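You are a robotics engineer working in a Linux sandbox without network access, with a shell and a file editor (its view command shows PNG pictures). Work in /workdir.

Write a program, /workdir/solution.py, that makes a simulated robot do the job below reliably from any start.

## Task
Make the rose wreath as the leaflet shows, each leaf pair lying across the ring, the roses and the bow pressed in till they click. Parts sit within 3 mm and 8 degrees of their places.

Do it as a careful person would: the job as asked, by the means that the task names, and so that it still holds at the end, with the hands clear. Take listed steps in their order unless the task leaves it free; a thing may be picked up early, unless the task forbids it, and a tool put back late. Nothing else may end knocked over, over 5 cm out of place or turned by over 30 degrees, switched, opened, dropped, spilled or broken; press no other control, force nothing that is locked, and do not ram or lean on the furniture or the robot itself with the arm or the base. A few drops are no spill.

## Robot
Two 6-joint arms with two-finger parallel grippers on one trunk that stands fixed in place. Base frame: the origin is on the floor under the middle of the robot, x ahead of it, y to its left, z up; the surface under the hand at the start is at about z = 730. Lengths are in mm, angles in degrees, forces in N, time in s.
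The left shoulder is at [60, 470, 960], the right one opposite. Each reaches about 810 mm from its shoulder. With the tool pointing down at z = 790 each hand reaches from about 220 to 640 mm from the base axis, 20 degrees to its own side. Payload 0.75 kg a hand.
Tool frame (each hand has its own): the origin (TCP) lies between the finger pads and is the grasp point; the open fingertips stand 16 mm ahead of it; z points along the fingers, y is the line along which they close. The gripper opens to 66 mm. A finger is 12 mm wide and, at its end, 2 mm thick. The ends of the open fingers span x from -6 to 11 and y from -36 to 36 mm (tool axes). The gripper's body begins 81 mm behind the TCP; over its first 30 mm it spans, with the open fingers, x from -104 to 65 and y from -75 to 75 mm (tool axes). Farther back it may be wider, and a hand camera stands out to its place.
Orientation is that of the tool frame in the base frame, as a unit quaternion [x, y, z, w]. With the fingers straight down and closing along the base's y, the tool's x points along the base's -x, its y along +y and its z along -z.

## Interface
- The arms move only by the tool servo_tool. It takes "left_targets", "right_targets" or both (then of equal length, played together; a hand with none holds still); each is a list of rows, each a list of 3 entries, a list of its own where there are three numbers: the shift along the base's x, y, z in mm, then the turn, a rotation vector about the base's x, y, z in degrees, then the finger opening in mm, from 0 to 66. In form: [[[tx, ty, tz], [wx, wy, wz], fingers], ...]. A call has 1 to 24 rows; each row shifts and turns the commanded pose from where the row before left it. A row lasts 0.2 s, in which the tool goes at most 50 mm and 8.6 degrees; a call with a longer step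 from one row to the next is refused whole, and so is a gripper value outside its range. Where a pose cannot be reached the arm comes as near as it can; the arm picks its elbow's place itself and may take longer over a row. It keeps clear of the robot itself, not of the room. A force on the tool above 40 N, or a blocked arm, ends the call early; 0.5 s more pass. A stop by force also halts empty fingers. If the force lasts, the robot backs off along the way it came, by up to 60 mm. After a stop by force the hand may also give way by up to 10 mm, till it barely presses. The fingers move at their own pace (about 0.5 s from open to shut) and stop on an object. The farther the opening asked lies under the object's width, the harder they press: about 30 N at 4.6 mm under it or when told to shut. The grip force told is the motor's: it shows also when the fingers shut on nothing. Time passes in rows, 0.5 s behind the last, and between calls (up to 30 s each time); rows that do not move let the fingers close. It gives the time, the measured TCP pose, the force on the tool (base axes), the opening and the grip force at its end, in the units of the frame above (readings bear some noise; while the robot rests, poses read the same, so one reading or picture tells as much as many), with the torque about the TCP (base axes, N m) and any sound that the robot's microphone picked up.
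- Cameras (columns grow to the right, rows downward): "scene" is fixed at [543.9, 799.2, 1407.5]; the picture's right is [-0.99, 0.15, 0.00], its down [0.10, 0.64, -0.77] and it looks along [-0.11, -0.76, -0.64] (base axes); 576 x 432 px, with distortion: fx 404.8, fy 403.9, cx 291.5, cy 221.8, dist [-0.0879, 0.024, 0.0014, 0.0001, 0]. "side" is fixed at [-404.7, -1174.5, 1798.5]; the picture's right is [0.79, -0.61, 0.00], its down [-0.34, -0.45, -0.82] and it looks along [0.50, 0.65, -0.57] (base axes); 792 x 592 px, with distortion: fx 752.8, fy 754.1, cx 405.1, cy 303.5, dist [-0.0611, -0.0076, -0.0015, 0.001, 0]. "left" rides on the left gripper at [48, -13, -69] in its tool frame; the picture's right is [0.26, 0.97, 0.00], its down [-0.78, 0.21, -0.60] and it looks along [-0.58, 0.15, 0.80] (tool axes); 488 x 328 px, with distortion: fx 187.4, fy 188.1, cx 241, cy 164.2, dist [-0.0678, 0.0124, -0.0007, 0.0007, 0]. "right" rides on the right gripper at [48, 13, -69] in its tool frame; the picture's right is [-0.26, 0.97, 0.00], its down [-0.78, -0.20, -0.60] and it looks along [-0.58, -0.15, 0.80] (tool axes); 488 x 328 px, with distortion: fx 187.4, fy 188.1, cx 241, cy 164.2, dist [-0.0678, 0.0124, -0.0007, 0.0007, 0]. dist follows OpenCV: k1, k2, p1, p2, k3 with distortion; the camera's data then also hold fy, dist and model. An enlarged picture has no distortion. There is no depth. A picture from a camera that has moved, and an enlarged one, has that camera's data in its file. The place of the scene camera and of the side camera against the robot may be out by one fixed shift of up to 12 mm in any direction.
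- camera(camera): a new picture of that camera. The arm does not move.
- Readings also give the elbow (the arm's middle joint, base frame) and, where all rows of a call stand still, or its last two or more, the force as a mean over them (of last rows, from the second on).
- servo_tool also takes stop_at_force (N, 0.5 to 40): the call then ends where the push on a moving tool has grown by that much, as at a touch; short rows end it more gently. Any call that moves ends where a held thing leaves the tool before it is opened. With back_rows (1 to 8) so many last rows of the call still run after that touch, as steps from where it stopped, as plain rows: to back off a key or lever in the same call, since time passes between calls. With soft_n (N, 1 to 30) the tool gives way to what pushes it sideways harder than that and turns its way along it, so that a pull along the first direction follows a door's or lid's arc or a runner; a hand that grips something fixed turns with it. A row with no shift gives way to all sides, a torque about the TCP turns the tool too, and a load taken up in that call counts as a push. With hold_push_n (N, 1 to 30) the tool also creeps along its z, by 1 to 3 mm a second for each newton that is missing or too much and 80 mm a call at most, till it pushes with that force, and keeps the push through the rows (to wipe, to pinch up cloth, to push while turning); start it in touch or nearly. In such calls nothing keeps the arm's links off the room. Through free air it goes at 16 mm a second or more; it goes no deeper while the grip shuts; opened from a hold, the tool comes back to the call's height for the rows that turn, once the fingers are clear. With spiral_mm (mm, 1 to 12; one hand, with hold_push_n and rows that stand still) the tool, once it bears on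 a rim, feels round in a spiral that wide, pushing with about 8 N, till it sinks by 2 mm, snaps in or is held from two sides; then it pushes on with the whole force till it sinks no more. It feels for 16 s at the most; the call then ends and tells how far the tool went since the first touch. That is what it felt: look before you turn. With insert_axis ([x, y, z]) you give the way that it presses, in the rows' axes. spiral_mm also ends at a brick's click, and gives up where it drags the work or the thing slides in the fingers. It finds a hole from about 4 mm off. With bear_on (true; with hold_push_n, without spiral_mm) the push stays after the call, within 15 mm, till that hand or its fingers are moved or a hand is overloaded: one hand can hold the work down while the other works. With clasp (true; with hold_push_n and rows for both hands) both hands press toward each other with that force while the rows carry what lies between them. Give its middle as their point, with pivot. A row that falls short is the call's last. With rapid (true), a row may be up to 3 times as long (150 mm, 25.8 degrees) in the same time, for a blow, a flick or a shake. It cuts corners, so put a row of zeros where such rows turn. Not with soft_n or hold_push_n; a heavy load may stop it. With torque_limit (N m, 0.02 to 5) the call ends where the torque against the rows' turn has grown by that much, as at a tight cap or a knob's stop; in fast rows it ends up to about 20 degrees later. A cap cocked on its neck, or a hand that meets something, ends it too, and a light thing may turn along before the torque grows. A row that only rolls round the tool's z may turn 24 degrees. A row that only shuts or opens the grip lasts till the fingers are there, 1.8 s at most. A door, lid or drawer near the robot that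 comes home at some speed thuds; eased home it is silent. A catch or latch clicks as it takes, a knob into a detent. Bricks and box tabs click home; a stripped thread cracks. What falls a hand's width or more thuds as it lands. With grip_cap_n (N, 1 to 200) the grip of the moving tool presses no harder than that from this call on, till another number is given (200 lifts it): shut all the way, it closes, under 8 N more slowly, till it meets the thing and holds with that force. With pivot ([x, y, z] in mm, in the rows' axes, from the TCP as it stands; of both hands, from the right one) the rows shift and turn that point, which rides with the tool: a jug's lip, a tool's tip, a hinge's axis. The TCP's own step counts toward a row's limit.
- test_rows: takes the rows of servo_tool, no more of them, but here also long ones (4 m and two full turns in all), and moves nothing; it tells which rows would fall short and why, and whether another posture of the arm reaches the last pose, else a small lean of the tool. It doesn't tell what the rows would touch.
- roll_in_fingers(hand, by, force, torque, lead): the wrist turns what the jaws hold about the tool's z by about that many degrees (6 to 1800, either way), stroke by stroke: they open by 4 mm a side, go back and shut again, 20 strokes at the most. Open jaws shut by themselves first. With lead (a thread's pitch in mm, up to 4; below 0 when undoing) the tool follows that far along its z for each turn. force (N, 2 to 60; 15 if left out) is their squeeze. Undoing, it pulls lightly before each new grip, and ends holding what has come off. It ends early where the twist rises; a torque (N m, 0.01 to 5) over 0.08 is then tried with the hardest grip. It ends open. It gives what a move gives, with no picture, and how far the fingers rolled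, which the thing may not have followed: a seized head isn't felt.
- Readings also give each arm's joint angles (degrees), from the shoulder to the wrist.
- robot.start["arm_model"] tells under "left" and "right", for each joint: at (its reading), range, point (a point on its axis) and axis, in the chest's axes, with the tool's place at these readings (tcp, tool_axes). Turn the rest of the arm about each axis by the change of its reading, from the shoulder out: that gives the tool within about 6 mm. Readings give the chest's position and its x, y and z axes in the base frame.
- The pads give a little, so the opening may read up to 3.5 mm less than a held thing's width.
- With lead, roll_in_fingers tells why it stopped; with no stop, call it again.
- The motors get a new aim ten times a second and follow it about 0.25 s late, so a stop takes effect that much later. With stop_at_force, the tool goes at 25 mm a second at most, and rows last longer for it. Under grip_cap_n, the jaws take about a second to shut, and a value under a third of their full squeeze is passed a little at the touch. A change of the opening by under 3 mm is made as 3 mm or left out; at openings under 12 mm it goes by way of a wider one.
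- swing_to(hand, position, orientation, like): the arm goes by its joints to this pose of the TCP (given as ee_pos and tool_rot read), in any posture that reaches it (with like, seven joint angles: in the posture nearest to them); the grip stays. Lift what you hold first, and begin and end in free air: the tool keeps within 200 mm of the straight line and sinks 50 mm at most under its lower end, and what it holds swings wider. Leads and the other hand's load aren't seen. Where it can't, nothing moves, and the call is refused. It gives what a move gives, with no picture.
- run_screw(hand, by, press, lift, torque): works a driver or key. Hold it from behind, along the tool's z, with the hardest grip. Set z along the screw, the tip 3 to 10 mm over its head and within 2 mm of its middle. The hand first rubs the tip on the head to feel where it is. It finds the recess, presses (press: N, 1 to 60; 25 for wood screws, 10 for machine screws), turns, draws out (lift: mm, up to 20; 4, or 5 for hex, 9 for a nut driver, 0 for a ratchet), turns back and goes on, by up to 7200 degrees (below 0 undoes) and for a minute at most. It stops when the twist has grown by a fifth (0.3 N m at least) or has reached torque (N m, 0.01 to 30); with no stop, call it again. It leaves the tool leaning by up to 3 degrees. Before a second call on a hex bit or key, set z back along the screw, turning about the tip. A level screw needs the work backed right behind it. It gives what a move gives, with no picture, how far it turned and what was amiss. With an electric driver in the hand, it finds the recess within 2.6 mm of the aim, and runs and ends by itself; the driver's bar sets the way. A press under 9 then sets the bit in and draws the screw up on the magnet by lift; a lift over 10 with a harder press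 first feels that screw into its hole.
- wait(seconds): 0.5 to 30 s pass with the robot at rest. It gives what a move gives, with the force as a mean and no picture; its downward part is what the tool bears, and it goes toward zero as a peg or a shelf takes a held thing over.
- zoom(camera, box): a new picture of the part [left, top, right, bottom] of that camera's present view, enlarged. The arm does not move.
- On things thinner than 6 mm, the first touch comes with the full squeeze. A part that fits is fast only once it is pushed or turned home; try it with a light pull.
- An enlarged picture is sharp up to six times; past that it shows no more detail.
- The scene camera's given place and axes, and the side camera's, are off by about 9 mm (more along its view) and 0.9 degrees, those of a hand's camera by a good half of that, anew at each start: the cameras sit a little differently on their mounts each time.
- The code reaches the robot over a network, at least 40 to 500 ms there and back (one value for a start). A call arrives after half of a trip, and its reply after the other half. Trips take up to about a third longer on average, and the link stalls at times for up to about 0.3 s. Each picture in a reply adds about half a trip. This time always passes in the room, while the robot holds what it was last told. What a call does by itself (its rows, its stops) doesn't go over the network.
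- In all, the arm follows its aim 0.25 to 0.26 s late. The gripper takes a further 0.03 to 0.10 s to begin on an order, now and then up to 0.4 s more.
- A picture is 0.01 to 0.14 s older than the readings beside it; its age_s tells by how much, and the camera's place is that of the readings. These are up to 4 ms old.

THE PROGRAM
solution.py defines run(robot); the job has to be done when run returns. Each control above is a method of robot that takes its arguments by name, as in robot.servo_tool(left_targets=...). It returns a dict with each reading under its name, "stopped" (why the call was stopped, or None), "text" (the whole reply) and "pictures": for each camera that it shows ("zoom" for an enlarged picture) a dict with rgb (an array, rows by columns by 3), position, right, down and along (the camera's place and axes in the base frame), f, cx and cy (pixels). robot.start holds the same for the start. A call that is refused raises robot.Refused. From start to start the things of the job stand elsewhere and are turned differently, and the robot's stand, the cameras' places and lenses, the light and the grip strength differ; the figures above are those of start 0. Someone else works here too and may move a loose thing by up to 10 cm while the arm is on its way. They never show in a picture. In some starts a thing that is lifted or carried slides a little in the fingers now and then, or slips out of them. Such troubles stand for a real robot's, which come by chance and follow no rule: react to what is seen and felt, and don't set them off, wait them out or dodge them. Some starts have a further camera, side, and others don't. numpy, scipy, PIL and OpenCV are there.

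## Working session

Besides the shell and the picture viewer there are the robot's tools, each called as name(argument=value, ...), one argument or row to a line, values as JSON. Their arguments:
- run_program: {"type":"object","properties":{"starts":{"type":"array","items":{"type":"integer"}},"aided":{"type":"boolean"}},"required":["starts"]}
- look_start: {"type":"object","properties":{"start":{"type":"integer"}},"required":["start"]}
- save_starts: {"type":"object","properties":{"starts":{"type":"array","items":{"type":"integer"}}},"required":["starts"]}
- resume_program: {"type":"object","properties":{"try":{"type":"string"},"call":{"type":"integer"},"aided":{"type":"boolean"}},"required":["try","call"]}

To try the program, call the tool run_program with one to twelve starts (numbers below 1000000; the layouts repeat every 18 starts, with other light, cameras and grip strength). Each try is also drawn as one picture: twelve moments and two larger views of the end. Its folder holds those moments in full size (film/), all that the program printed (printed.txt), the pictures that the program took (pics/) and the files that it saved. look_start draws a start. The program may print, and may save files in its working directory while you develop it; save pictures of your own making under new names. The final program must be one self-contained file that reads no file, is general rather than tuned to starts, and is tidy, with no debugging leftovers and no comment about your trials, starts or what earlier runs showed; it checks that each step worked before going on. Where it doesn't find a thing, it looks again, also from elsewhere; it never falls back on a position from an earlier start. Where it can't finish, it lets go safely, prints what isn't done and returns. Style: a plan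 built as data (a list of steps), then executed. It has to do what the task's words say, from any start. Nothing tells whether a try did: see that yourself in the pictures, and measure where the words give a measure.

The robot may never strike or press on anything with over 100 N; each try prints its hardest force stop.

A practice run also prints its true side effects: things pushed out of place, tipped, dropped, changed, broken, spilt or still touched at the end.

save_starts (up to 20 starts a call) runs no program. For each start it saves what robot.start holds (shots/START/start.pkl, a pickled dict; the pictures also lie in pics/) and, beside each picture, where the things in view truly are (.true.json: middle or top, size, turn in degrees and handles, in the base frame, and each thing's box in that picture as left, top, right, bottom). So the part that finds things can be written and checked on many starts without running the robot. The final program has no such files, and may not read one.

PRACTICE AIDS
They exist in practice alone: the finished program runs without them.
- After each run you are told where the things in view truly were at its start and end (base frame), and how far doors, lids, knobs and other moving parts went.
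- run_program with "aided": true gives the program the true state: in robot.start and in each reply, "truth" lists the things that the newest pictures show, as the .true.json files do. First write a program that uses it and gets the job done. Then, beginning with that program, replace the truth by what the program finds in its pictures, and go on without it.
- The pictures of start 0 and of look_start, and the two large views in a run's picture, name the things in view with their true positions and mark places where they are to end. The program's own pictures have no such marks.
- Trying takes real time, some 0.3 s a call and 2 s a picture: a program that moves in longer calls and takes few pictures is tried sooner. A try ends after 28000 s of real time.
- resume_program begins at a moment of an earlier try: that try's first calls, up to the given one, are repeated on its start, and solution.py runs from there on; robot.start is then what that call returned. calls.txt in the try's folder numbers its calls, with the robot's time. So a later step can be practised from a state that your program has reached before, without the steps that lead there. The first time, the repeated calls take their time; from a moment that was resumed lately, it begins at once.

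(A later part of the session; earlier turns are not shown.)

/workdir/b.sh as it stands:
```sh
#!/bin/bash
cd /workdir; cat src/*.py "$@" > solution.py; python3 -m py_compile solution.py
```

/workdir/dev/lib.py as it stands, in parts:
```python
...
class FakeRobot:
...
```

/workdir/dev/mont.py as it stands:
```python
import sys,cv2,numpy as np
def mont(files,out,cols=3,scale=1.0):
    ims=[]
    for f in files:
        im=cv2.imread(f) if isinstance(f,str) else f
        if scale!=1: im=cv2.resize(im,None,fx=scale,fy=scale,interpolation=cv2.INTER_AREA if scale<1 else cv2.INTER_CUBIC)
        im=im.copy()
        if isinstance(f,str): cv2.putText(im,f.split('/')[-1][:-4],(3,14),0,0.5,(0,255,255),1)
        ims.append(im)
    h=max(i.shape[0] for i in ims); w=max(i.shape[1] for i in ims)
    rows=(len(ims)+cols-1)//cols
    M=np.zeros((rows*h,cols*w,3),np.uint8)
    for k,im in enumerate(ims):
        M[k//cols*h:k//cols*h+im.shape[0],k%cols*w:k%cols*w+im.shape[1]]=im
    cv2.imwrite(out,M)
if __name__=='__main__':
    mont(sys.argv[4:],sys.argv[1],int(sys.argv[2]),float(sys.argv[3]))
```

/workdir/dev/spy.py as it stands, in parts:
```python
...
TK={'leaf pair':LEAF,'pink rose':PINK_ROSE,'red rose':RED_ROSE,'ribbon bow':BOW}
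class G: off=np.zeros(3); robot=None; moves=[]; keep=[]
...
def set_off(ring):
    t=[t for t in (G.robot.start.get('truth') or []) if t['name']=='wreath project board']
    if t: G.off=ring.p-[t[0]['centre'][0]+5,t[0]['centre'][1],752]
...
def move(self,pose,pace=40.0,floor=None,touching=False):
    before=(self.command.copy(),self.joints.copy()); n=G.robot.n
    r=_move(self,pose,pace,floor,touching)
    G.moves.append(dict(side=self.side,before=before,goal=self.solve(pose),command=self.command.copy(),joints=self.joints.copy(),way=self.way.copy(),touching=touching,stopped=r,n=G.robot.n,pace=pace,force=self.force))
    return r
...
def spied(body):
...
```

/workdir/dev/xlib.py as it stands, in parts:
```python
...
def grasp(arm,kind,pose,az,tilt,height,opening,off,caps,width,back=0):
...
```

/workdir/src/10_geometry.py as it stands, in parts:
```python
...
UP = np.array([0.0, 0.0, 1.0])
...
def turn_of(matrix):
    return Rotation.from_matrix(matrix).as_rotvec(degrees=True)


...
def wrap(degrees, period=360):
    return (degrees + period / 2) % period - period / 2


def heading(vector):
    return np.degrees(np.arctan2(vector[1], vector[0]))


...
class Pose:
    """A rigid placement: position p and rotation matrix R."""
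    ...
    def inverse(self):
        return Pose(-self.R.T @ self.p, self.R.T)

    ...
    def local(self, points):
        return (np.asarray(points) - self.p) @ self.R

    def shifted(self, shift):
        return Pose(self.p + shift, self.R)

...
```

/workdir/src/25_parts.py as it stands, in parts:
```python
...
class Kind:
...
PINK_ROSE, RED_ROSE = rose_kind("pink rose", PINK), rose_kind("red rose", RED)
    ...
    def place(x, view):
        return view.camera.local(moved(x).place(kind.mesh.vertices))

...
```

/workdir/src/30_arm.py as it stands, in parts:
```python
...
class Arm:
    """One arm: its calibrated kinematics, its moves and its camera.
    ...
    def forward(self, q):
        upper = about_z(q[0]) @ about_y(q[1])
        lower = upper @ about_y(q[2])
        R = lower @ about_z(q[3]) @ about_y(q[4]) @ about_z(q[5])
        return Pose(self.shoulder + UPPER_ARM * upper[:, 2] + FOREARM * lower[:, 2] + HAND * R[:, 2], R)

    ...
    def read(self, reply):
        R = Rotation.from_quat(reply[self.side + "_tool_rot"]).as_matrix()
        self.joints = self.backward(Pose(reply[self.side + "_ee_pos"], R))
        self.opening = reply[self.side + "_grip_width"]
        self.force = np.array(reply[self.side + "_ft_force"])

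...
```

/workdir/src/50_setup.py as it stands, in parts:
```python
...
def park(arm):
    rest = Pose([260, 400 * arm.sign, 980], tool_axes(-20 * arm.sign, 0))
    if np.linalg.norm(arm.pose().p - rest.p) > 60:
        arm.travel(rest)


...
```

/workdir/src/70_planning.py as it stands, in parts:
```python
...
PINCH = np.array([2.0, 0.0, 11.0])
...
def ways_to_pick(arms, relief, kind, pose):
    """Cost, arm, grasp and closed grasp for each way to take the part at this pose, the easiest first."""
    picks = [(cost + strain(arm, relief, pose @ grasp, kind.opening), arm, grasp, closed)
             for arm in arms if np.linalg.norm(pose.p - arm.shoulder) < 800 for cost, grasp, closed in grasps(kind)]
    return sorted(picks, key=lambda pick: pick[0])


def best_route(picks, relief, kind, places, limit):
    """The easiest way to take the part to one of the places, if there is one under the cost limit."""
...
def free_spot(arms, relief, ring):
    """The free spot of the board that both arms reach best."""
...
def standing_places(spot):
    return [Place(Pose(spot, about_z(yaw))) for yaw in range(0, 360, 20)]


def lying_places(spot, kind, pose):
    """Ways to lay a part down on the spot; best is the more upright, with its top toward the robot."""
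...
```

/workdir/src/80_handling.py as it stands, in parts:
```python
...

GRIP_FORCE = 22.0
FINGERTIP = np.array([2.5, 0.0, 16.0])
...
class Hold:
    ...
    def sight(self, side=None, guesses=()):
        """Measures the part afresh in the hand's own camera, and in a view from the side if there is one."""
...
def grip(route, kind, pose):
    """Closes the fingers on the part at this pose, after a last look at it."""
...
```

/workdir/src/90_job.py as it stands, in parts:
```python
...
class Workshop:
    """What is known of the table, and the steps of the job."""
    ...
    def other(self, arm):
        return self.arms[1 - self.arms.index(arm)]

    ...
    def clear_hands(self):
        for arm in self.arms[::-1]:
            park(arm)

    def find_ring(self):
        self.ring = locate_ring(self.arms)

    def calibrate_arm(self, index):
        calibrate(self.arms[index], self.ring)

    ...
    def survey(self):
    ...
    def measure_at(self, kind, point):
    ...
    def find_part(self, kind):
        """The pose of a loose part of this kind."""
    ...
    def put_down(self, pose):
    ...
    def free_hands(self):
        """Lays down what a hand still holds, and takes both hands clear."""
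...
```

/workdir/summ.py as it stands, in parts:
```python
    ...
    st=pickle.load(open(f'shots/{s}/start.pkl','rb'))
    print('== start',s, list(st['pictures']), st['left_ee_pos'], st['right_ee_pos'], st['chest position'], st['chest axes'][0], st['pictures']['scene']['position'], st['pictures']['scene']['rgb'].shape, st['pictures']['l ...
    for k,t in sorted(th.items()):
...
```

```bash
cd /workdir && cat > dev/x10.py <<'E'
def body(robot):
    shop=Workshop(robot); shop.clear_hands(); shop.find_ring(); set_off(shop.ring); shop.calibrate_arm(0); shop.calibrate_arm(1)
    seed=int(abs(robot.start['left_ee_pos'][0])*10); rng=np.random.default_rng(seed)
    kind=XKIND(robot)
    name=[k for k,v in TK.items() if v is kind][0]
    def truth(p): return min([t for t in robot.truth if t['name']==name],key=lambda t:np.linalg.norm(np.array(t['centre'])+G.off-p))
    shop.survey(); pose=shop.find_part(kind); spot=free_spot(shop.arms,shop.relief(),shop.ring)
    for n in range(16):
        try:
            relief=shop.relief(); F=rng.choice(FORCES); dh=rng.choice(DHS); y=0
            picks=ways_to_pick(shop.arms,relief,kind,pose)
            if pose.tilt<5 and n:
                picks=sorted([(0.3*c+2*rng.random(),a,g,cl) for c,a,g,cl in picks if c<3.5],key=lambda p:p[0]); y=rng.choice(YS)
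            route=best_route(picks,relief,kind,standing_places(spot),12) or best_route(picks,relief,kind,lying_places(spot,kind,pose),30)
            if route is None: print('TRIAL no route',pose.tilt); return
            if pose.tilt>5: dh=0
            route.grasp=Pose(dh*UP)@route.grasp@Pose([0,y,0]); route.closed=Pose(dh*UP)@route.closed
            globals()['GRIP_FORCE']=float(F)
            park(shop.other(route.arm))
            hold=shop.hold=grip(route,kind,pose); rim=hold.held.place(route.closed.place(PINCH)[2]*UP); h0=hold.held
            route.arm.move(route.arm.pose().shifted(22*UP),pace=5); route.arm.move(route.arm.pose().shifted(35*UP),pace=12)
            g=route.closed
            msg='%s F %4.1f dh %d from %3d spin %4.0f pitch %3.0f h %.1f rim %s g %.1f'%(name[:4],F,dh,pose.tilt,wrap(heading(g.R[:,1])-90,180),np.degrees(np.arcsin(-g.R[2,0])),g.place(PINCH)[2],rim,route.arm.opening)
            try:
                hold.sight(guesses=[route.closed.inverse()]); h1=hold.held
                msg+=' roll %s t %d'%(turn_of(h1.R@h0.R.T),truth(hold.pose.p+20*UP)['tilt'])
                shop.put_down(route.place.pose)
                msg+=' creep %s'%turn_of(hold.held.R@h1.R.T)
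                pose=shop.measure_at(kind,route.place.pose.place(kind.middle)); msg+=' aimed %d stood %d'%(route.place.pose.tilt,pose.tilt)
            finally: print('TRIAL',msg)
        except Setback as e:
            print('TRIAL setback',e); shop.free_hands()
            t=truth(spot); pose=shop.measure_at(kind,np.array(t['centre'])+G.off+5*UP)
FORCES=(5,7.5,10); DHS=(0,-3); YS=(2.5,-2.5)
XKIND=lambda robot: PINK_ROSE
run=spied(body)
E
./b.sh dev/spy.py dev/x10.py
```

```text
(no output)
```

run_program(
  starts=[3,0,9,11,13],
  aided=true,
)

```text
start 3: the program ran to its end; ended at 1148 s after 612 calls; force stops 0; side effects: none; picture: runs/028_start3/film.png
truly, at the start (base frame, mm): leaf pair middle [309.0, -333.0, 743.0], turned 79.0 degrees; leaf pair middle [411.0, -225.0, 755.0], turned -90.0 degrees; leaf pair middle [381.0, -449.0, 746.0], turned 63.0 degrees; leaf pair middle [561.0, -278.0, 752.0], turned 78.0 degrees; leaf pair middle [349.0, -340.0, 755.0], turned -90.0 degrees; leaf pair middle [411.0, -340.0, 755.0], turned -90.0 degrees; leaf pair middle [465.0, -419.0, 746.0], turned 79.0 degrees; ribbon bow middle [350.0, 200.0, 756.0], turned -90.0 degrees; pink rose middle [415.0, 394.0, 756.0], turned -36.0 degrees; red rose middle [585.0, 356.0, 756.0], turned -163.0 degrees; pink rose middle [585.0, 442.0, 750.0], turned -31.0 degrees; pink rose middle [485.0, 433.0, 750.0], turned 177.0 degrees; red rose middle [449.0, 274.0, 759.0], turned -90.0 degrees; pink rose middle [588.0, 272.0, 756.0], turned -147.0 degrees; wreath ring middle [483.0, 0.0, 744.0], turned -90.0 degrees; wreath project board middle [464.0, 0.0, 741.0], turned -90.0 degrees
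truly, at the end (base frame, mm): leaf pair middle [309.0, -333.0, 743.0], turned 79.0 degrees; leaf pair middle [411.0, -225.0, 755.0], turned -90.0 degrees; leaf pair middle [381.0, -449.0, 746.0], turned 63.0 degrees; leaf pair middle [561.0, -278.0, 752.0], turned 78.0 degrees; leaf pair middle [349.0, -340.0, 755.0], turned -90.0 degrees; leaf pair middle [411.0, -340.0, 755.0], turned -90.0 degrees; leaf pair middle [465.0, -419.0, 746.0], turned 79.0 degrees; ribbon bow middle [350.0, 200.0, 756.0], turned -90.0 degrees; pink rose middle [415.0, 394.0, 756.0], turned -36.0 degrees; red rose middle [585.0, 356.0, 756.0], turned -163.0 degrees; pink rose middle [585.0, 442.0, 750.0], turned -31.0 degrees; pink rose middle [485.0, 433.0, 750.0], turned 177.0 degrees; red rose middle [449.0, 274.0, 759.0], turned -90.0 degrees; pink rose middle [467.0, 12.0, 749.0], turned -78.0 degrees; wreath ring middle [483.0, -1.0, 744.0], turned -90.0 degrees; wreath project board middle [464.0, 0.0, 741.0], turned -90.0 degrees

start 0: the program ran to its end; ended at 994 s after 605 calls; force stops 0; side effects: none; picture: runs/028_start0/film.png
truly, at the start (base frame, mm): leaf pair middle [381.0, -189.0, 745.0], turned 33.0 degrees; leaf pair middle [593.0, -223.0, 752.0], turned 122.0 degrees; leaf pair middle [473.0, -225.0, 755.0], turned -90.0 degrees; leaf pair middle [535.0, -225.0, 755.0], turned -90.0 degrees; leaf pair middle [378.0, -376.0, 752.0], turned 96.0 degrees; leaf pair middle [496.0, -418.0, 746.0], turned -13.0 degrees; leaf pair middle [548.0, -360.0, 752.0], turned 12.0 degrees; ribbon bow middle [541.0, 198.0, 747.0], turned 152.0 degrees; pink rose middle [364.0, 355.0, 759.0], turned -90.0 degrees; red rose middle [578.0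, 372.0, 756.0], turned -16.0 degrees; pink rose middle [499.0, 444.0, 750.0], turned -116.0 degrees; pink rose middle [364.0, 275.0, 759.0], turned -90.0 degrees; red rose middle [401.0, 448.0, 750.0], turned 36.0 degrees; pink rose middle [578.0, 276.0, 756.0], turned 130.0 degrees; wreath ring middle [483.0, 0.0, 744.0], turned -90.0 degrees; wreath project board middle [464.0, 0.0, 741.0], turned -90.0 degrees
truly, at the end (base frame, mm): leaf pair middle [381.0, -188.0, 745.0], turned 33.0 degrees; leaf pair middle [593.0, -223.0, 752.0], turned 122.0 degrees; leaf pair middle [473.0, -225.0, 755.0], turned -90.0 degrees; leaf pair middle [535.0, -225.0, 755.0], turned -90.0 degrees; leaf pair middle [378.0, -376.0, 752.0], turned 96.0 degrees; leaf pair middle [496.0, -418.0, 746.0], turned -13.0 degrees; leaf pair middle [548.0, -360.0, 752.0], turned 12.0 degrees; ribbon bow middle [541.0, 198.0, 747.0], turned 152.0 degrees; pink rose middle [364.0, 355.0, 759.0], turned -90.0 degrees; red rose middle [578.0, 372.0, 756.0], turned -16.0 degrees; pink rose middle [499.0, 444.0, 750.0], turned -116.0 degrees; pink rose middle [453.0, -8.0, 756.0], turned 53.0 degrees; red rose middle [401.0, 448.0, 750.0], turned 36.0 degrees; pink rose middle [578.0, 276.0, 756.0], turned 130.0 degrees; wreath ring middle [483.0, 0.0, 744.0], turned -90.0 degrees; wreath project board middle [464.0, 0.0, 741.0], turned -90.0 degrees

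start 9: the program ran to its end; ended at 1102 s after 588 calls; force stops 0; side effects: none; picture: runs/028_start9/film.png
truly, at the start (base frame, mm): leaf pair middle [598.0, -254.0, 752.0], turned -174.0 degrees; leaf pair middle [411.0, -225.0, 755.0], turned -90.0 degrees; leaf pair middle [324.0, -206.0, 752.0], turned 89.0 degrees; leaf pair middle [558.0, -341.0, 752.0], turned -65.0 degrees; leaf pair middle [349.0, -340.0, 755.0], turned -90.0 degrees; leaf pair middle [425.0, -375.0, 745.0], turned 34.0 degrees; leaf pair middle [500.0, -280.0, 752.0], turned 83.0 degrees; ribbon bow middle [417.0, 181.0, 747.0], turned 104.0 degrees; pink rose middle [364.0, 354.0, 759.0], turned -90.0 degrees; red rose middle [405.0, 439.0, 750.0], turned -73.0 degrees; pink rose middle [528.0, 417.0, 750.0], turned 9.0 degrees; pink rose middle [364.0, 274.0, 759.0], turned -90.0 degrees; red rose middle [449.0, 274.0, 759.0], turned -90.0 degrees; pink rose middle [534.0, 274.0, 759.0], turned -90.0 degrees; wreath ring middle [483.0, 0.0, 744.0], turned -90.0 degrees; wreath project board middle [464.0, 0.0, 741.0], turned -90.0 degrees
truly, at the end (base frame, mm): leaf pair middle [598.0, -254.0, 752.0], turned -174.0 degrees; leaf pair middle [411.0, -225.0, 755.0], turned -90.0 degrees; leaf pair middle [324.0, -206.0, 752.0], turned 89.0 degrees; leaf pair middle [558.0, -341.0, 752.0], turned -65.0 degrees; leaf pair middle [349.0, -340.0, 755.0], turned -90.0 degrees; leaf pair middle [425.0, -375.0, 745.0], turned 34.0 degrees; leaf pair middle [500.0, -280.0, 752.0], turned 83.0 degrees; ribbon bow middle [417.0, 181.0, 747.0], turned 104.0 degrees; pink rose middle [364.0, 354.0, 759.0], turned -90.0 degrees; red rose middle [405.0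, 439.0, 750.0], turned -73.0 degrees; pink rose middle [528.0, 417.0, 750.0], turned 9.0 degrees; pink rose middle [364.0, 274.0, 759.0], turned -90.0 degrees; red rose middle [449.0, 274.0, 759.0], turned -90.0 degrees; pink rose middle [453.0, -5.0, 748.0], turned -34.0 degrees; wreath ring middle [483.0, 0.0, 744.0], turned -90.0 degrees; wreath project board middle [464.0, 0.0, 741.0], turned -90.0 degrees

start 11: the program ran to its end; ended at 1007 s after 578 calls; force stops 0; side effects: none; picture: runs/028_start11/film.png
truly, at the start (base frame, mm): leaf pair middle [286.0, -242.0, 752.0], turned 161.0 degrees; leaf pair middle [361.0, -175.0, 755.0], turned -90.0 degrees; leaf pair middle [565.0, -202.0, 752.0], turned 17.0 degrees; leaf pair middle [529.0, -275.0, 752.0], turned 32.0 degrees; leaf pair middle [303.0, -322.0, 752.0], turned 67.0 degrees; leaf pair middle [361.0, -290.0, 755.0], turned -90.0 degrees; leaf pair middle [433.0, -326.0, 752.0], turned 174.0 degrees; ribbon bow middle [349.0, 234.0, 753.0], turned -88.0 degrees; pink rose middle [376.0, 496.0, 750.0], turned 165.0 degrees; red rose middle [399.0, 404.0, 759.0], turned -90.0 degrees; pink rose middle [542.0, 426.0, 756.0], turned -156.0 degrees; pink rose middle [314.0, 324.0, 759.0], turned -90.0 degrees; red rose middle [514.0, 500.0, 750.0], turned 28.0 degrees; pink rose middle [484.0, 324.0, 759.0], turned -90.0 degrees; wreath ring middle [433.0, 50.0, 744.0], turned -90.0 degrees; wreath project board middle [414.0, 50.0, 741.0], turned -90.0 degrees
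truly, at the end (base frame, mm): leaf pair middle [286.0, -242.0, 752.0], turned 161.0 degrees; leaf pair middle [361.0, -175.0, 755.0], turned -90.0 degrees; leaf pair middle [565.0, -202.0, 752.0], turned 17.0 degrees; leaf pair middle [529.0, -275.0, 752.0], turned 32.0 degrees; leaf pair middle [303.0, -322.0, 752.0], turned 67.0 degrees; leaf pair middle [361.0, -290.0, 755.0], turned -90.0 degrees; leaf pair middle [433.0, -326.0, 752.0], turned 174.0 degrees; ribbon bow middle [349.0, 234.0, 753.0], turned -88.0 degrees; pink rose middle [376.0, 496.0, 750.0], turned 165.0 degrees; red rose middle [399.0, 404.0, 759.0], turned -90.0 degrees; pink rose middle [543.0, 426.0, 756.0], turned -156.0 degrees; pink rose middle [314.0, 324.0, 759.0], turned -90.0 degrees; red rose middle [514.0, 500.0, 750.0], turned 28.0 degrees; pink rose middle [418.0, 30.0, 756.0], turned -177.0 degrees; wreath ring middle [433.0, 50.0, 744.0], turned -90.0 degrees; wreath project board middle [414.0, 50.0, 741.0], turned -90.0 degrees

start 13: the program ran to its end; ended at 146 s after 83 calls; force stops 0; side effects: none; picture: runs/028_start13/film.png
truly, at the start (base frame, mm): leaf pair middle [295.0, -274.0, 746.0], turned -89.0 degrees; leaf pair middle [429.0, -198.0, 748.0], turned 119.0 degrees; leaf pair middle [473.0, -225.0, 755.0], turned -90.0 degrees; leaf pair middle [573.0, -220.0, 745.0], turned 67.0 degrees; leaf pair middle [349.0, -340.0, 755.0], turned -90.0 degrees; leaf pair middle [411.0, -340.0, 755.0], turned -90.0 degrees; leaf pair middle [516.0, -388.0, 752.0], turned 29.0 degrees; ribbon bow middle [343.0, 174.0, 753.0], turned -173.0 degrees; pink rose middle [585.0, 420.0, 750.0], turned 133.0 degrees; red rose middle [510.0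, 438.0, 750.0], turned 41.0 degrees; pink rose middle [423.0, 415.0, 750.0], turned 178.0 degrees; pink rose middle [345.0, 309.0, 756.0], turned -12.0 degrees; red rose middle [563.0, 307.0, 756.0], turned -154.0 degrees; pink rose middle [347.0, 415.0, 750.0], turned -86.0 degrees; wreath ring middle [483.0, 0.0, 744.0], turned -90.0 degrees; wreath project board middle [464.0, 0.0, 741.0], turned -90.0 degrees
truly, at the end (base frame, mm): leaf pair middle [295.0, -274.0, 746.0], turned -89.0 degrees; leaf pair middle [429.0, -198.0, 748.0], turned 119.0 degrees; leaf pair middle [473.0, -225.0, 755.0], turned -90.0 degrees; leaf pair middle [573.0, -220.0, 745.0], turned 67.0 degrees; leaf pair middle [349.0, -340.0, 755.0], turned -90.0 degrees; leaf pair middle [411.0, -340.0, 755.0], turned -90.0 degrees; leaf pair middle [516.0, -388.0, 752.0], turned 29.0 degrees; ribbon bow middle [343.0, 174.0, 753.0], turned -173.0 degrees; pink rose middle [585.0, 420.0, 750.0], turned 133.0 degrees; red rose middle [510.0, 438.0, 750.0], turned 41.0 degrees; pink rose middle [423.0, 415.0, 750.0], turned 178.0 degrees; pink rose middle [345.0, 309.0, 756.0], turned -12.0 degrees; red rose middle [563.0, 307.0, 756.0], turned -154.0 degrees; pink rose middle [347.0, 415.0, 750.0], turned -86.0 degrees; wreath project board middle [464.0, 0.0, 741.0], turned -90.0 degrees; wreath ring middle [483.0, 0.0, 744.0], turned -90.0 degrees
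```

```bash
cd /workdir; cat runs/028_start*/log.txt | grep -E "TRIAL|Error" | sort | sed -E 's/TRIAL (pink )?//; s/ +/ /g' | cut -c1-170; tail -5 runs/028_start13/log.txt
```

```text
F 5.0 dh -3 from 0 spin 0 pitch -6 h 24.0 rim [ 3.2 3.2 13.6] g 0.0
F 5.0 dh -3 from 0 spin 0 pitch 24 h 24.0 rim [ 4.6 -2.5 12.9] g 36.9 roll [ 0.5 -0.4 0.6] t 1 creep [-0.6 0.2 -1.2] aimed 0 stood 54
F 5.0 dh -3 from 1 spin 72 pitch -14 h 24.0 rim [ 0.9 -3. 9.5] g 35.0 roll [ 2.1 -3.5 3.1] t 15 creep [12. -3.1 5.4] aimed 0 stood 54
F 5.0 dh -3 from 1 spin -72 pitch 17 h 24.0 rim [ 3. 3.7 10.2] g 34.6 roll [-5.4 -2.5 3.6] t 7 creep [0.1 2.4 1. ] aimed 0 stood 55
F 5.0 dh 0 from 1 spin 36 pitch -14 h 27.0 rim [ 1.1 -1.9 9.1] g 0.0
F 5.0 dh 0 from 1 spin -72 pitch 17 h 27.0 rim [2.1 3.9 9.6] g 35.0 roll [ 3.7 0.7 -2.5] t 4 creep [-0.5 -0. -0.9] aimed 0 stood 1
F 5.0 dh 0 from 53 spin 0 pitch -90 h 27.0 rim [ 1.2 -0.6 11.3] g 36.9 roll [ 1. 0.8 -2.1] t 56 creep [ 0.5 -1.1 -3.7] aimed 53 stood 55
F 5.0 dh 0 from 54 spin 0 pitch -90 h 27.0 rim [ 1. -0.1 11.6] g 36.9 roll [-0.5 -0.7 0.3] t 56 creep [0.1 0. 0. ] aimed 54 stood 56
F 5.0 dh 0 from 55 spin 0 pitch 30 h 27.0 rim [ 0.1 -0.6 10.6] g 37.0 roll [0.4 1. 1.1] t 57 creep [3.2 0.8 3.5] aimed 0 stood 0
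F 5.0 dh 0 from 55 spin 0 pitch -29 h 27.0 rim [ 2.6 -0.8 10.5] g 36.4 roll [-0.4 0. -0.5] t 57 creep [-0.2 -1.3 -0.9] aimed 0 stood 0
F 5.0 dh 0 from 56 spin 0 pitch 30 h 27.0 rim [ 2.4 1.5 11.5] g 36.1 roll [-0.1 0.7 0.2] t 56 creep [-0.5 -0.4 -0.3] aimed 0 stood 0
F 5.0 dh 0 from 56 spin 0 pitch 90 h 27.0 rim [ 2.8 2.3 10.7] g 34.6 roll [-0. -0.3 -0.5] t 56 creep [ 1.9 -0.8 0.2] aimed 56 stood 55
F 5.0 dh 0 from 56 spin 0 pitch -29 h 27.0 rim [ 3.9 -1.2 11. ] g 36.6 roll [-1.9 0.4 0.3] t 57 creep [-1.9 -0.9 0.2] aimed 0 stood 1
F 5.0 dh 0 from 56 spin 0 pitch -29 h 27.0 rim [ 5.2 -0.2 12.9] g 36.5 roll [-1.1 -1.3 0.5] t 57 creep [1.9 0.3 0.8] aimed 0 stood 53
F 5.0 dh 0 from 57 spin 0 pitch 70 h 27.0 rim [ 0.9 -0.5 10.8] g 36.9 roll [ 0.4 -2.4 0.6] t 57 creep [-0.5 -0.8 -0.1] aimed 57 stood 56
F 7.5 dh -3 from 0 spin 36 pitch 10 h 24.0 rim [-0.2 -0.9 8.4] g 33.3 roll [ 0.3 -0.6 -0.2] t 1 creep [-1.7 1.4 -0.5] aimed 0 stood 0
F 7.5 dh -3 from 0 spin -72 pitch -14 h 24.0 rim [ 0.8 -0. 11.3] g 33.8 roll [ 1.5 0.4 -0.5] t 4 creep [ 4.9 -2.3 1.6] aimed 0 stood 54
F 7.5 dh -3 from 1 spin 72 pitch 17 h 24.0 rim [ 4.1 2.4 11.5] g 19.0 roll [-7.4 6.3 2.4] t 56 creep [-41.6 3.7 25.2] aimed 0 stood 54
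F 7.5 dh -3 from 1 spin 72 pitch -14 h 24.0 rim [ 2.3 -1.3 9.5] g 32.7 roll [-0.5 -1.8 -0.8] t 2 creep [0.4 1.5 0. ] aimed 0 stood 1
F 7.5 dh 0 from 0 spin -72 pitch 10 h 27.0 rim [ 3.1 3.5 10.4] g 18.1 roll [-3.4 4.9 3.2] t 55 creep [-46.2 4. 19.2] aimed 0 stood 55
F 7.5 dh 0 from 1 spin 36 pitch 17 h 27.0 rim [ 3.8 2.2 10.2] g 33.1 roll [ 4.1 1.3 -1.5] t 5 creep [-0.5 0.2 -0.6] aimed 0 stood 55
F 7.5 dh 0 from 1 spin 72 pitch -22 h 27.0 rim [ 0.3 -1.1 9.8] g 33.4 roll [0.2 0.4 1. ] t 1 creep [-4.5 -1.7 -3. ] aimed 0 stood 1
F 7.5 dh 0 from 54 spin 0 pitch 44 h 27.0 rim [ 1.9 -3.3 15.1] g 33.4 roll [ 2.7 0.4 -0.5] t 56 creep [ 4.2 -0.2 4.1] aimed 0 stood 1
F 7.5 dh 0 from 54 spin 0 pitch -29 h 27.0 rim [ 3.1 0.1 12.1] g 34.0 roll [ 0.9 -1.8 0.3] t 57 creep [ 2.5 -0.3 1.2] aimed 0 stood 0
F 7.5 dh 0 from 54 spin 0 pitch -70 h 27.0 rim [2.8 0.5 6.5] g 33.8 roll [ 1. -0.1 0.9] t 56 creep [1.2 0.5 0.4] aimed 54 stood 55
F 7.5 dh 0 from 54 spin 36 pitch -29 h 27.0 rim [ 2.1 -0.6 9.5] g 34.4 roll [ 0.1 -0.9 1.1] t 56 creep [-3.8 0.1 -1.3] aimed 0 stood 55
F 7.5 dh 0 from 55 spin 0 pitch 17 h 27.0 rim [ 1.8 -1.1 10.5] g 33.4 roll [ 0.7 -1.3 0.8] t 57 creep [0.1 3. 0.2] aimed 0 stood 1
F 7.5 dh 0 from 55 spin 0 pitch 24 h 27.0 rim [ 2.3 0.4 10.8] g 33.1 roll [-4.1 -0.9 -1.1] t 55 creep [-2.4 0.3 -2.4] aimed 0 stood 54
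F 7.5 dh 0 from 55 spin 0 pitch -29 h 27.0 rim [ 3.4 1.4 10.7] g 34.0 roll [-0.2 -0.2 0.2] t 57 creep [-0.2 0.1 0.1] aimed 0 stood 54
F 7.5 dh 0 from 55 spin 0 pitch -29 h 27.0 rim [ 4.2 -1.6 9.3] g 33.4 roll [-0.9 -1.6 1.2] t 57 creep [-2.6 -0.5 -1.2] aimed 0 stood 0
F 7.5 dh 0 from 55 spin 0 pitch -50 h 27.0 rim [ 2.8 -2.5 15.2] g 33.1 roll [ 1. -0.5 0.7] t 56 creep [ 1.4 -0.2 0.5] aimed 0 stood 1
F 7.5 dh 0 from 55 spin 36 pitch 30 h 27.0 rim [2. 1.1 9.9] g 32.9 roll [ 5.5 0. -1.8] t 56 creep [4.6 0.8 3.8] aimed 0 stood 1
F 7.5 dh 0 from 55 spin 36 pitch -29 h 27.0 rim [2.8 0.8 9.7] g 34.2 roll [0.3 2.1 0.6] t 55 creep [-1.1 -4.1 -0.3] aimed 0 stood 0
F 7.5 dh 0 from 56 spin 0 pitch 30 h 27.0 rim [ 0. 0.6 10.3] g 33.0 roll [-0.3 -0.3 0.7] t 56 creep [ 0.1 1. -0.7] aimed 0 stood 0
F 7.5 dh 0 from 56 spin 0 pitch 30 h 27.0 rim [ 2.2 1.9 10. ] g 34.2 roll [ 1.1 0.1 -1.2] t 57 creep [-7.4 -0.2 3.3] aimed 0 stood 53
F 7.5 dh 0 from 56 spin 0 pitch -29 h 27.0 rim [ 2.6 0.9 11. ] g 33.4 roll [ 1. -0.3 -0.2] t 57 creep [-0.9 1. -0.7] aimed 0 stood 1
F 10.0 dh -3 from 0 spin 0 pitch -6 h 24.0 rim [-1.3 -0.2 7.6] g 29.4 roll [-0.3 0.9 -1.2] t 0 creep [ 2.4 -1.8 0.3] aimed 0 stood 0
F 10.0 dh -3 from 0 spin 36 pitch 17 h 24.0 rim [ 0.7 -2.9 9.1] g 0.0
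F 10.0 dh -3 from 0 spin 36 pitch 17 h 24.0 rim [ 4.2 -4. 10.4] g 30.4 roll [-0.2 -1. -0.4] t 2 creep [ 0. 2.2 -0.7] aimed 0 stood 56
F 10.0 dh -3 from 0 spin -36 pitch 17 h 24.0 rim [3.1 0.5 9.1] g 30.8 roll [ 3. -1.1 -0.9] t 1 creep [-1. 0.7 -1. ] aimed 0 stood 54
F 10.0 dh -3 from 0 spin -72 pitch -6 h 24.0 rim [-0.5 -1.7 12. ] g 14.8 roll [ 0.8 15.4 1.7] t 68 creep [ 25.6 -12.5 1.9] aimed 0 stood 54
F 10.0 dh -3 from 1 spin 36 pitch 17 h 24.0 rim [ 4.4 1.3 12.1] g 31.1 roll [-0.7 1.3 -0.4] t 1 creep [0.9 0.3 0.1] aimed 0 stood 53
F 10.0 dh -3 from 1 spin 72 pitch -14 h 24.0 rim [ 3.7 -2.4 9.2] g 29.5 roll [ 3.5 -4.6 1.2] t 10 creep [5.1 2.3 2. ] aimed 0 stood 56
F 10.0 dh -3 from 1 spin -36 pitch 17 h 24.0 rim [ 2.8 -3.6 9.5] g 0.0
F 10.0 dh 0 from 0 spin 36 pitch 10 h 27.0 rim [ 1.8 -1.9 11.2] g 30.6 roll [ 1.5 2.3 -0.3] t 2 creep [-0.1 -0.8 0.6] aimed 0 stood 55
F 10.0 dh 0 from 0 spin 72 pitch -22 h 27.0 rim [ 0.9 -3.5 10.4] g 30.8 roll [-0. -1.1 0.4] t 2 creep [-0.4 -0.5 0.1] aimed 0 stood 1
F 10.0 dh 0 from 1 spin 36 pitch 17 h 27.0 rim [ 0.1 4. 12.5] g 30.6 roll [-2.1 -0.6 -0.6] t 3 creep [ 1.1 -1.1 -0.2] aimed 0 stood 1
F 10.0 dh 0 from 1 spin 36 pitch -22 h 27.0 rim [-1.7 0.3 13.5] g 30.8 roll [ 1. -1.9 0.9] t 4 creep [ 1.7 -0.4 1.2] aimed 0 stood 1
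F 10.0 dh 0 from 1 spin 72 pitch -14 h 27.0 rim [ 1.1 3.6 10.3] g 0.0
F 10.0 dh 0 from 1 spin -36 pitch 10 h 27.0 rim [ 3.6 3.2 10.3] g 30.8 roll [-2.7 1.1 0.6] t 2 creep [ 1.1 -0.7 0.2] aimed 0 stood 0
F 10.0 dh 0 from 1 spin -36 pitch 17 h 27.0 rim [ 2.6 3.1 10.9] g 30.4 roll [ 2.2 -2.5 -1.2] t 4 creep [ 1.7 2.2 -0. ] aimed 0 stood 54
F 10.0 dh 0 from 53 spin 0 pitch 90 h 27.0 rim [ 5.9 1.2 12.6] g 30.8 roll [-0.8 1.6 0.5] t 57 creep [ 0.3 -0.6 -0.1] aimed 53 stood 55
F 10.0 dh 0 from 53 spin 0 pitch -50 h 27.0 rim [ 1.8 -0.2 9.9] g 30.6 roll [ 1.4 -2. -0.2] t 56 creep [-2.1 -0.2 -2.1] aimed 0 stood 1
F 10.0 dh 0 from 54 spin 0 pitch -90 h 27.0 rim [0.4 1.1 9.5] g 30.8 roll [-1.8 -2.6 -1.3] t 57 creep [-1.3 0. -0. ] aimed 54 stood 56
F 10.0 dh 0 from 54 spin 36 pitch 30 h 27.0 rim [ 0. -0.8 11. ] g 31.2 roll [0.9 0.9 0.7] t 56 creep [-1.1 1. -0.2] aimed 0 stood 1
F 10.0 dh 0 from 54 spin 36 pitch 70 h 27.0 rim [ 4.2 -0.2 12.9] g 30.8 roll [ 0.1 -0.3 -0.2] t 56 creep [ 0.5 -1.2 -0.1] aimed 54 stood 57
F 10.0 dh 0 from 54 spin 36 pitch -35 h 27.0 rim [ 1.7 -0.5 10.2] g 30.6 roll [-1.2 -1.6 2.6] t 56 creep [-4.4 0.6 -0.6] aimed 0 stood 55
F 10.0 dh 0 from 55 spin 0 pitch 24 h 27.0 rim [-2.7 2.7 12.4] g 30.7 roll [ 1.1 -0.1 -1.1] t 57 creep [-0.5 0.1 -0.1] aimed 0 stood 1
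F 10.0 dh 0 from 55 spin 0 pitch 30 h 27.0 rim [ 0.6 -1.3 10.8] g 30.8 roll [ 0.2 -0.2 1. ] t 57 creep [0.8 0.4 2. ] aimed 0 stood 0
F 10.0 dh 0 from 55 spin 0 pitch 55 h 27.0 rim [ 2.1 -0.5 7.4] g 30.9 roll [-0.2 -2.1 -0.1] t 56 creep [1.4 1.7 1.1] aimed 0 stood 56
F 10.0 dh 0 from 55 spin 72 pitch -70 h 27.0 rim [ 2.6 -1.1 10.8] g 30.8 roll [ 0.1 -1. -0.8] t 57 creep [ 0.3 -0.3 -0.4] aimed 55 stood 55
F 10.0 dh 0 from 56 spin 0 pitch 70 h 27.0 rim [ 2.3 -0.2 10.8] g 30.8 roll [ 0.5 -2.6 -0.4] t 57 creep [-0. -0.4 0.2] aimed 56 stood 56
F 10.0 dh 0 from 56 spin 0 pitch -50 h 27.0 rim [ 2.1 0.3 11.3] g 30.4 roll [ 0.9 -0.4 0.5] t 57 creep [ 3. -0.3 0.9] aimed 0 stood 1
setback the pink rose is no longer where it was seen
setback the pink rose is not in the fingers
setback the pink rose is not in the fingers
setback the pink rose is not in the fingers
setback the pink rose is not in the fingers
setback the pink rose is not in the fingers
           ~~~~~~~~~~~~~~~^^^^^^^^^^^^^^^^^^^^^^
  File "solution.py", line 1415, in measure_at
    raise Setback(f"there is no {kind.name} where one was expected")
<run_path>.Setback: there is no pink rose where one was expected
END calls 83 robot time 145.5 real 59 cpu 4
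```

```bash
cd /workdir && tail -22 runs/028_start13/log.txt | cut -c1-200 | head -8; cat > tmp/a.py <<'E'
exec(open('/workdir/dev/lib.py').read())
st=pickle.load(open('/workdir/shots/0/start.pkl','rb'))
arms={h:Arm(FakeRobot(st),h) for h in ('left','right')}
D=[];E=[];
for s in ('028_start0','028_start3','028_start9','028_start11'):
    M=pickle.load(open(f'/workdir/runs/{s}/moves.pkl','rb'))
    for m0,m in zip(M,M[1:]):
        a=arms[m['side']]
        if m0['side']==m['side'] and m0['pace']==4 and m['pace']==5 and m['n']-m0['n']==2:
            p0=a.forward(m0['joints']); p1=a.forward(m['before'][1]); D.append(p0.R.T@(p1.place(FINGERTIP)-p0.place(FINGERTIP)))
        if m0['side']==m['side'] and m0['pace']==4 and m['pace']==4 and m['n']-m0['n']==1 and np.abs(m['goal']-m0['goal']).max()<1e-6:
            g=a.forward(m['goal']); E.append(np.r_[g.local(a.forward(m0['joints']).place(FINGERTIP))-FINGERTIP,g.local(a.forward(m['joints']).place(FINGERTIP))-FINGERTIP])
D=np.array(D);print(len(D),D.mean(0),D.std(0)); print(D[:25,1])
E=np.array(E);print(len(E),E.std(0)); print(E[:12])
E
python3 tmp/a.py
```

```text
Traceback (most recent call last):
  File "solution.py", line 1722, in run
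    try: body(Spy(robot))
         ~~~~^^^^^^^^^^^^
  File "solution.py", line 1734, in body
    shop.survey(); pose=shop.find_part(kind); spot=free_spot(shop.arms,shop.relief(),shop.ring)
                        ~~~~~~~~~~~~~~^^^^^^
  File "solution.py", line 1431, in find_part
63 [-0.08 -0.08  0.19] [1.69 1.05 1.49]
[-0.29 -0.69  0.07  1.83 -0.96  1.21  0.35 -0.06 -0.26 -1.28 -0.73 -0.63 -0.86 -1.53  0.27  0.86  0.08  3.68 -0.84 -0.46  1.15  0.53 -2.3   1.95  1.9 ]
66 [1.51 1.04 1.19 1.19 0.81 0.99]
[[ 1.08  1.    0.97 -0.19  1.26  1.26]
 [-0.19  1.26  1.26 -0.91  0.45  0.01]
 [ 1.1   0.46  1.91 -2.8  -0.11 -0.74]
 [-2.8  -0.11 -0.74  0.08  0.53  0.42]
 [ 1.14 -1.02  0.3  -0.07 -1.21  2.14]
 [-0.07 -1.21  2.14 -0.66  0.55 -0.59]
 [ 1.06  1.16  0.56  1.72 -0.55  1.78]
 [ 1.72 -0.55  1.78 -2.65 -1.31 -0.81]
 [-2.65 -1.31 -0.81 -1.63  0.46 -0.97]
 [-1.63  0.46 -0.97  0.46 -0.48 -0.77]
 [-1.33 -0.69 -0.73  2.67 -0.04  2.9 ]
 [ 2.67 -0.04  2.9   0.98 -0.24  1.35]]
```

```bash
cd /workdir && awk '/#671 route/{f=1} /#796 route/{f=0} f' runs/026_start0/log.txt | grep -E "sight|eyelet|lookout" | sed -E 's/dheld.*off/off/; s/ +/ /g' | cut -c1-200 | head -34; grep -E "survey|ring" runs/026_start3/log.txt | head -4 | cut -c1-420; head -12 runs/028_start13/log.txt | cut -c1-300
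```

```text
 #684 sight f 0.72 0.73 g 26.8 sq 0.62 off [0. 0. 0.] tip [465.6 8.6 795. ] c [465.5 8.4 814.5] yaw -15.6 tilt 2.5 TRUE pink [465.2 8.1 815. ] yaw -89.0 tilt 3
 #687 sight f 0.68 g 26.8 sq 0.63 off [0. 0. 0.] tip [551.9 -34. 789.5] c [552.5 -34.4 809. ] yaw -45.7 tilt 0.6 TRUE pink [552.2 -33.9 809. ] yaw -119.0 tilt 1
 #687 lookout [-234. 192.9 134.2] margin 9
 #690 eyelet moved [3. 0.2 0. ]
 #691 sight f 0.87 g 41.7 sq 0.96 off [0.8 2.3 1. ] rel [-5.7 -1.1 6. ] rot [-1.6 1. -1.5] F [ 3. 2.1 -0.9] [549.2 -36.9 776. ] yaw -119.0 tilt 2
 #695 sight f 0.87 g 42.6 sq 0.98 off [-0.5 2.6 0.2] rel [-1.7 0.9 -0.2] rot [-0.3 0.6 -0.1] F [-1.5 -0.4 3.5] [554.2 -34.9 770. ] yaw -118.0 tilt 0
 #697 eyelet moved [-0.1 -0.2 0. ]
 #698 sight f 0.88 g 42.6 sq 0.99 off [-0.9 2.8 0.3] rel [-1.2 0.6 8. ] rot [-0.6 0.6 -0.2] F [ 0.4 1.6 -2.2] [555.2 -35.9 779. ] yaw -117.0 tilt 1
 #701 sight f 0.88 g 42.6 sq 0.98 off [-1.1 2.7 0.8] rel [1.2 1.2 1.2] rot [-0.1 0.4 -0.8] F [-5.3 -4.1 2.7] [557.2 -34.9 772. ] yaw -117.0 tilt 1
 #703 eyelet moved [ 0.4 -0.3 0. ]
 #704 sight f 0.87 g 42.6 sq 0.99 off [0.3 1.2 0.1] rel [-1.5 1.8 7.7] rot [-0.1 0.5 -0.4] F [ 7.2 6.2 -2.6] [553.2 -33.9 779. ] yaw -117.0 tilt 1
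 #708 sight f 0.86 g 42.6 sq 0.99 off [-0.2 2.2 0.7] rel [1.6 1.9 1.1] rot [ 0.4 0.5 -1.2] F [-3.2 -2.6 1.2] [557.2 -34.9 772. ] yaw -118.0 tilt 1
 #710 eyelet moved [0.2 0. 0. ]
 #711 sight f 0.86 g 42.6 sq 0.98 off [0.7 1.3 0.1] rel [ 0.2 2.4 12.1] rot [ 0.6 -0. -0.8] F [ 6.9 5.6 -1.9] [555.2 -32.9 783. ] yaw -118.0 tilt 1
 #715 sight f 0.86 g 42.6 sq 0.99 off [-0.4 2. 0.4] rel [-1.3 1.1 0.4] rot [ 1. -0.1 -0.8] F [0.1 0.7 2.7] [554.2 -35.9 771. ] yaw -118.0 tilt 1
 #717 eyelet moved [-0.4 -0. 0. ]
 #718 sight f 0.86 g 42.6 sq 0.99 off [ 0.3 1.3 -0.3] rel [-2.3 -1.8 5.3] rot [ 0.4 0.4 -1.8] F [ 0.9 2. -2.7] [552.2 -37.9 776. ] yaw -118.0 tilt 1
 #722 sight f 0.83 g 42.6 sq 0.99 off [-0.1 1.9 0.4] rel [-0.9 2.2 -0.6] rot [ 0.3 0.6 -1.2] F [-1. -0.3 4. ] [554.2 -33.9 770. ] yaw -118.0 tilt 1
 #724 eyelet moved [0.1 0.2 0. ]
 #725 sight f 0.88 g 42.6 sq 0.99 off [-1.1 2.6 0.3] rel [-0.7 0.1 7.6] rot [ 0.2 0.7 -0.8] F [ 5.4 6.7 -2.4] [555.2 -36.9 778. ] yaw -117.0 tilt 1
 #728 sight f 0.86 g 42.6 sq 0.99 off [-1.3 2.2 0.8] rel [0.6 0.7 1. ] rot [-0.2 1.4 -0.7] F [-3.3 -1.3 5.2] [557.2 -35.9 772. ] yaw -117.0 tilt 1
 #730 eyelet moved [ 0.2 -0.1 0. ]
 #731 sight f 0.84 g 42.6 sq 0.99 off [0.2 1.1 0.2] rel [-2. 0.7 7.1] rot [-1.1 2.3 -0.3] F [ 5.1 2.6 -2.5] [553.2 -33.9 778. ] yaw -117.0 tilt 3
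 #735 sight f 0.82 g 42.6 sq 1.01 off [-0.3 1.6 0.8] rel [0.9 2.5 0.6] rot [-0.1 1.1 0.3] F [2. 2.3 5.5] [556.2 -32.9 772. ] yaw -117.0 tilt 1
 #737 eyelet moved [0.1 0.1 0. ]
 #738 sight f 0.82 g 42.6 sq 1.01 off [-0.2 0.9 0.4] rel [-1.4 2.7 10.2] rot [-0.2 0.7 1.3] F [ 5.5 6.6 -2.6] [553.2 -31.9 781. ] yaw -117.0 tilt 1
 #742 sight f 0.82 g 42.6 sq 1.00 off [-0.6 1.7 1. ] rel [-0.5 -0. 0.8] rot [0.4 0.9 1.4] F [-4.7 -5.6 4.6] [555.2 -35.9 772. ] yaw -116.0 tilt 1
 #744 eyelet moved [0. 0.1 0. ]
 #745 sight f 0.82 g 42.6 sq 1.01 off [0. 0.6 0.3] rel [-0.9 0.5 8.8] rot [0.2 0.5 1.9] F [ 5.9 5.9 -3. ] [553.2 -34.9 780. ] yaw -116.0 tilt 0
 #748 sight f 0.80 g 42.6 sq 1.01 off [-0.7 1. 1. ] rel [-2.7 -1. 0.4] rot [-1.7 3.1 2.2] F [-5.8 -4.7 5.9] [553.2 -35.9 772. ] yaw -116.0 tilt 4
 #750 eyelet moved [-0.1 -0.1 0. ]
 #751 sight f 0.77 g 42.6 sq 1.00 off [-0.4 0.8 0.6] rel [-1.9 1.5 9. ] rot [-0.4 0.4 -0. ] F [ 5.6 5.2 -2.2] [553.2 -33.9 780. ] yaw -118.0 tilt 0
 #755 sight f 0.77 g 42.6 sq 1.00 off [-0.7 0.8 0.8] rel [-0.5 1.5 -1.1] rot [-0.3 0.7 -0.7] F [-4.9 -5.7 3.7] [554.2 -33.9 770. ] yaw -118.0 tilt 1
find the ring
  #10 ring [469.5   3.3 752. ] off [0.5 3.3 0. ]
  #78 survey [('leaf', [338.0, -335.0], 1.43), ('leaf', [383.0, -442.0], 1.11), ('leaf', [413.0, -337.0], 0.95), ('leaf', [413.0, -221.0], 0.91), ('leaf', [467.0, -414.0], 1.07), ('leaf', [562.0, -275.0], 0.92), ('pink', [418.0, 399.0], 1.13), ('pink', [488.0, 438.0], 0.95), ('pink', [591.0, 363.0], 0.49), ('pink', [586.0, 447.0], 0.92), ('pink', [592.0, 277.0], 1.23), ('red ', [453.0, 279.0], 0.8), ('red ', [590.0, 
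  #100 bring 11 rel [-1.3 -0.5  9.9]
Traceback (most recent call last):
  File "solution.py", line 1722, in run
    try: body(Spy(robot))
         ~~~~^^^^^^^^^^^^
  File "solution.py", line 1734, in body
    shop.survey(); pose=shop.find_part(kind); spot=free_spot(shop.arms,shop.relief(),shop.ring)
                        ~~~~~~~~~~~~~~^^^^^^
  File "solution.py", line 1431, in find_part
    return self.measure_at(kind, sighting.point)
           ~~~~~~~~~~~~~~~^^^^^^^^^^^^^^^^^^^^^^
  File "solution.py", line 1415, in measure_at
    raise Setback(f"there is no {kind.name} where one was expected")
```

```bash
cd /workdir && python3 dev/mont.py tmp/m.png 1 1.0 $(ls runs/026_start0/o69*_sight.jpg runs/026_start0/o70*_sight.jpg | head -3)
```

```text
(no output)
```

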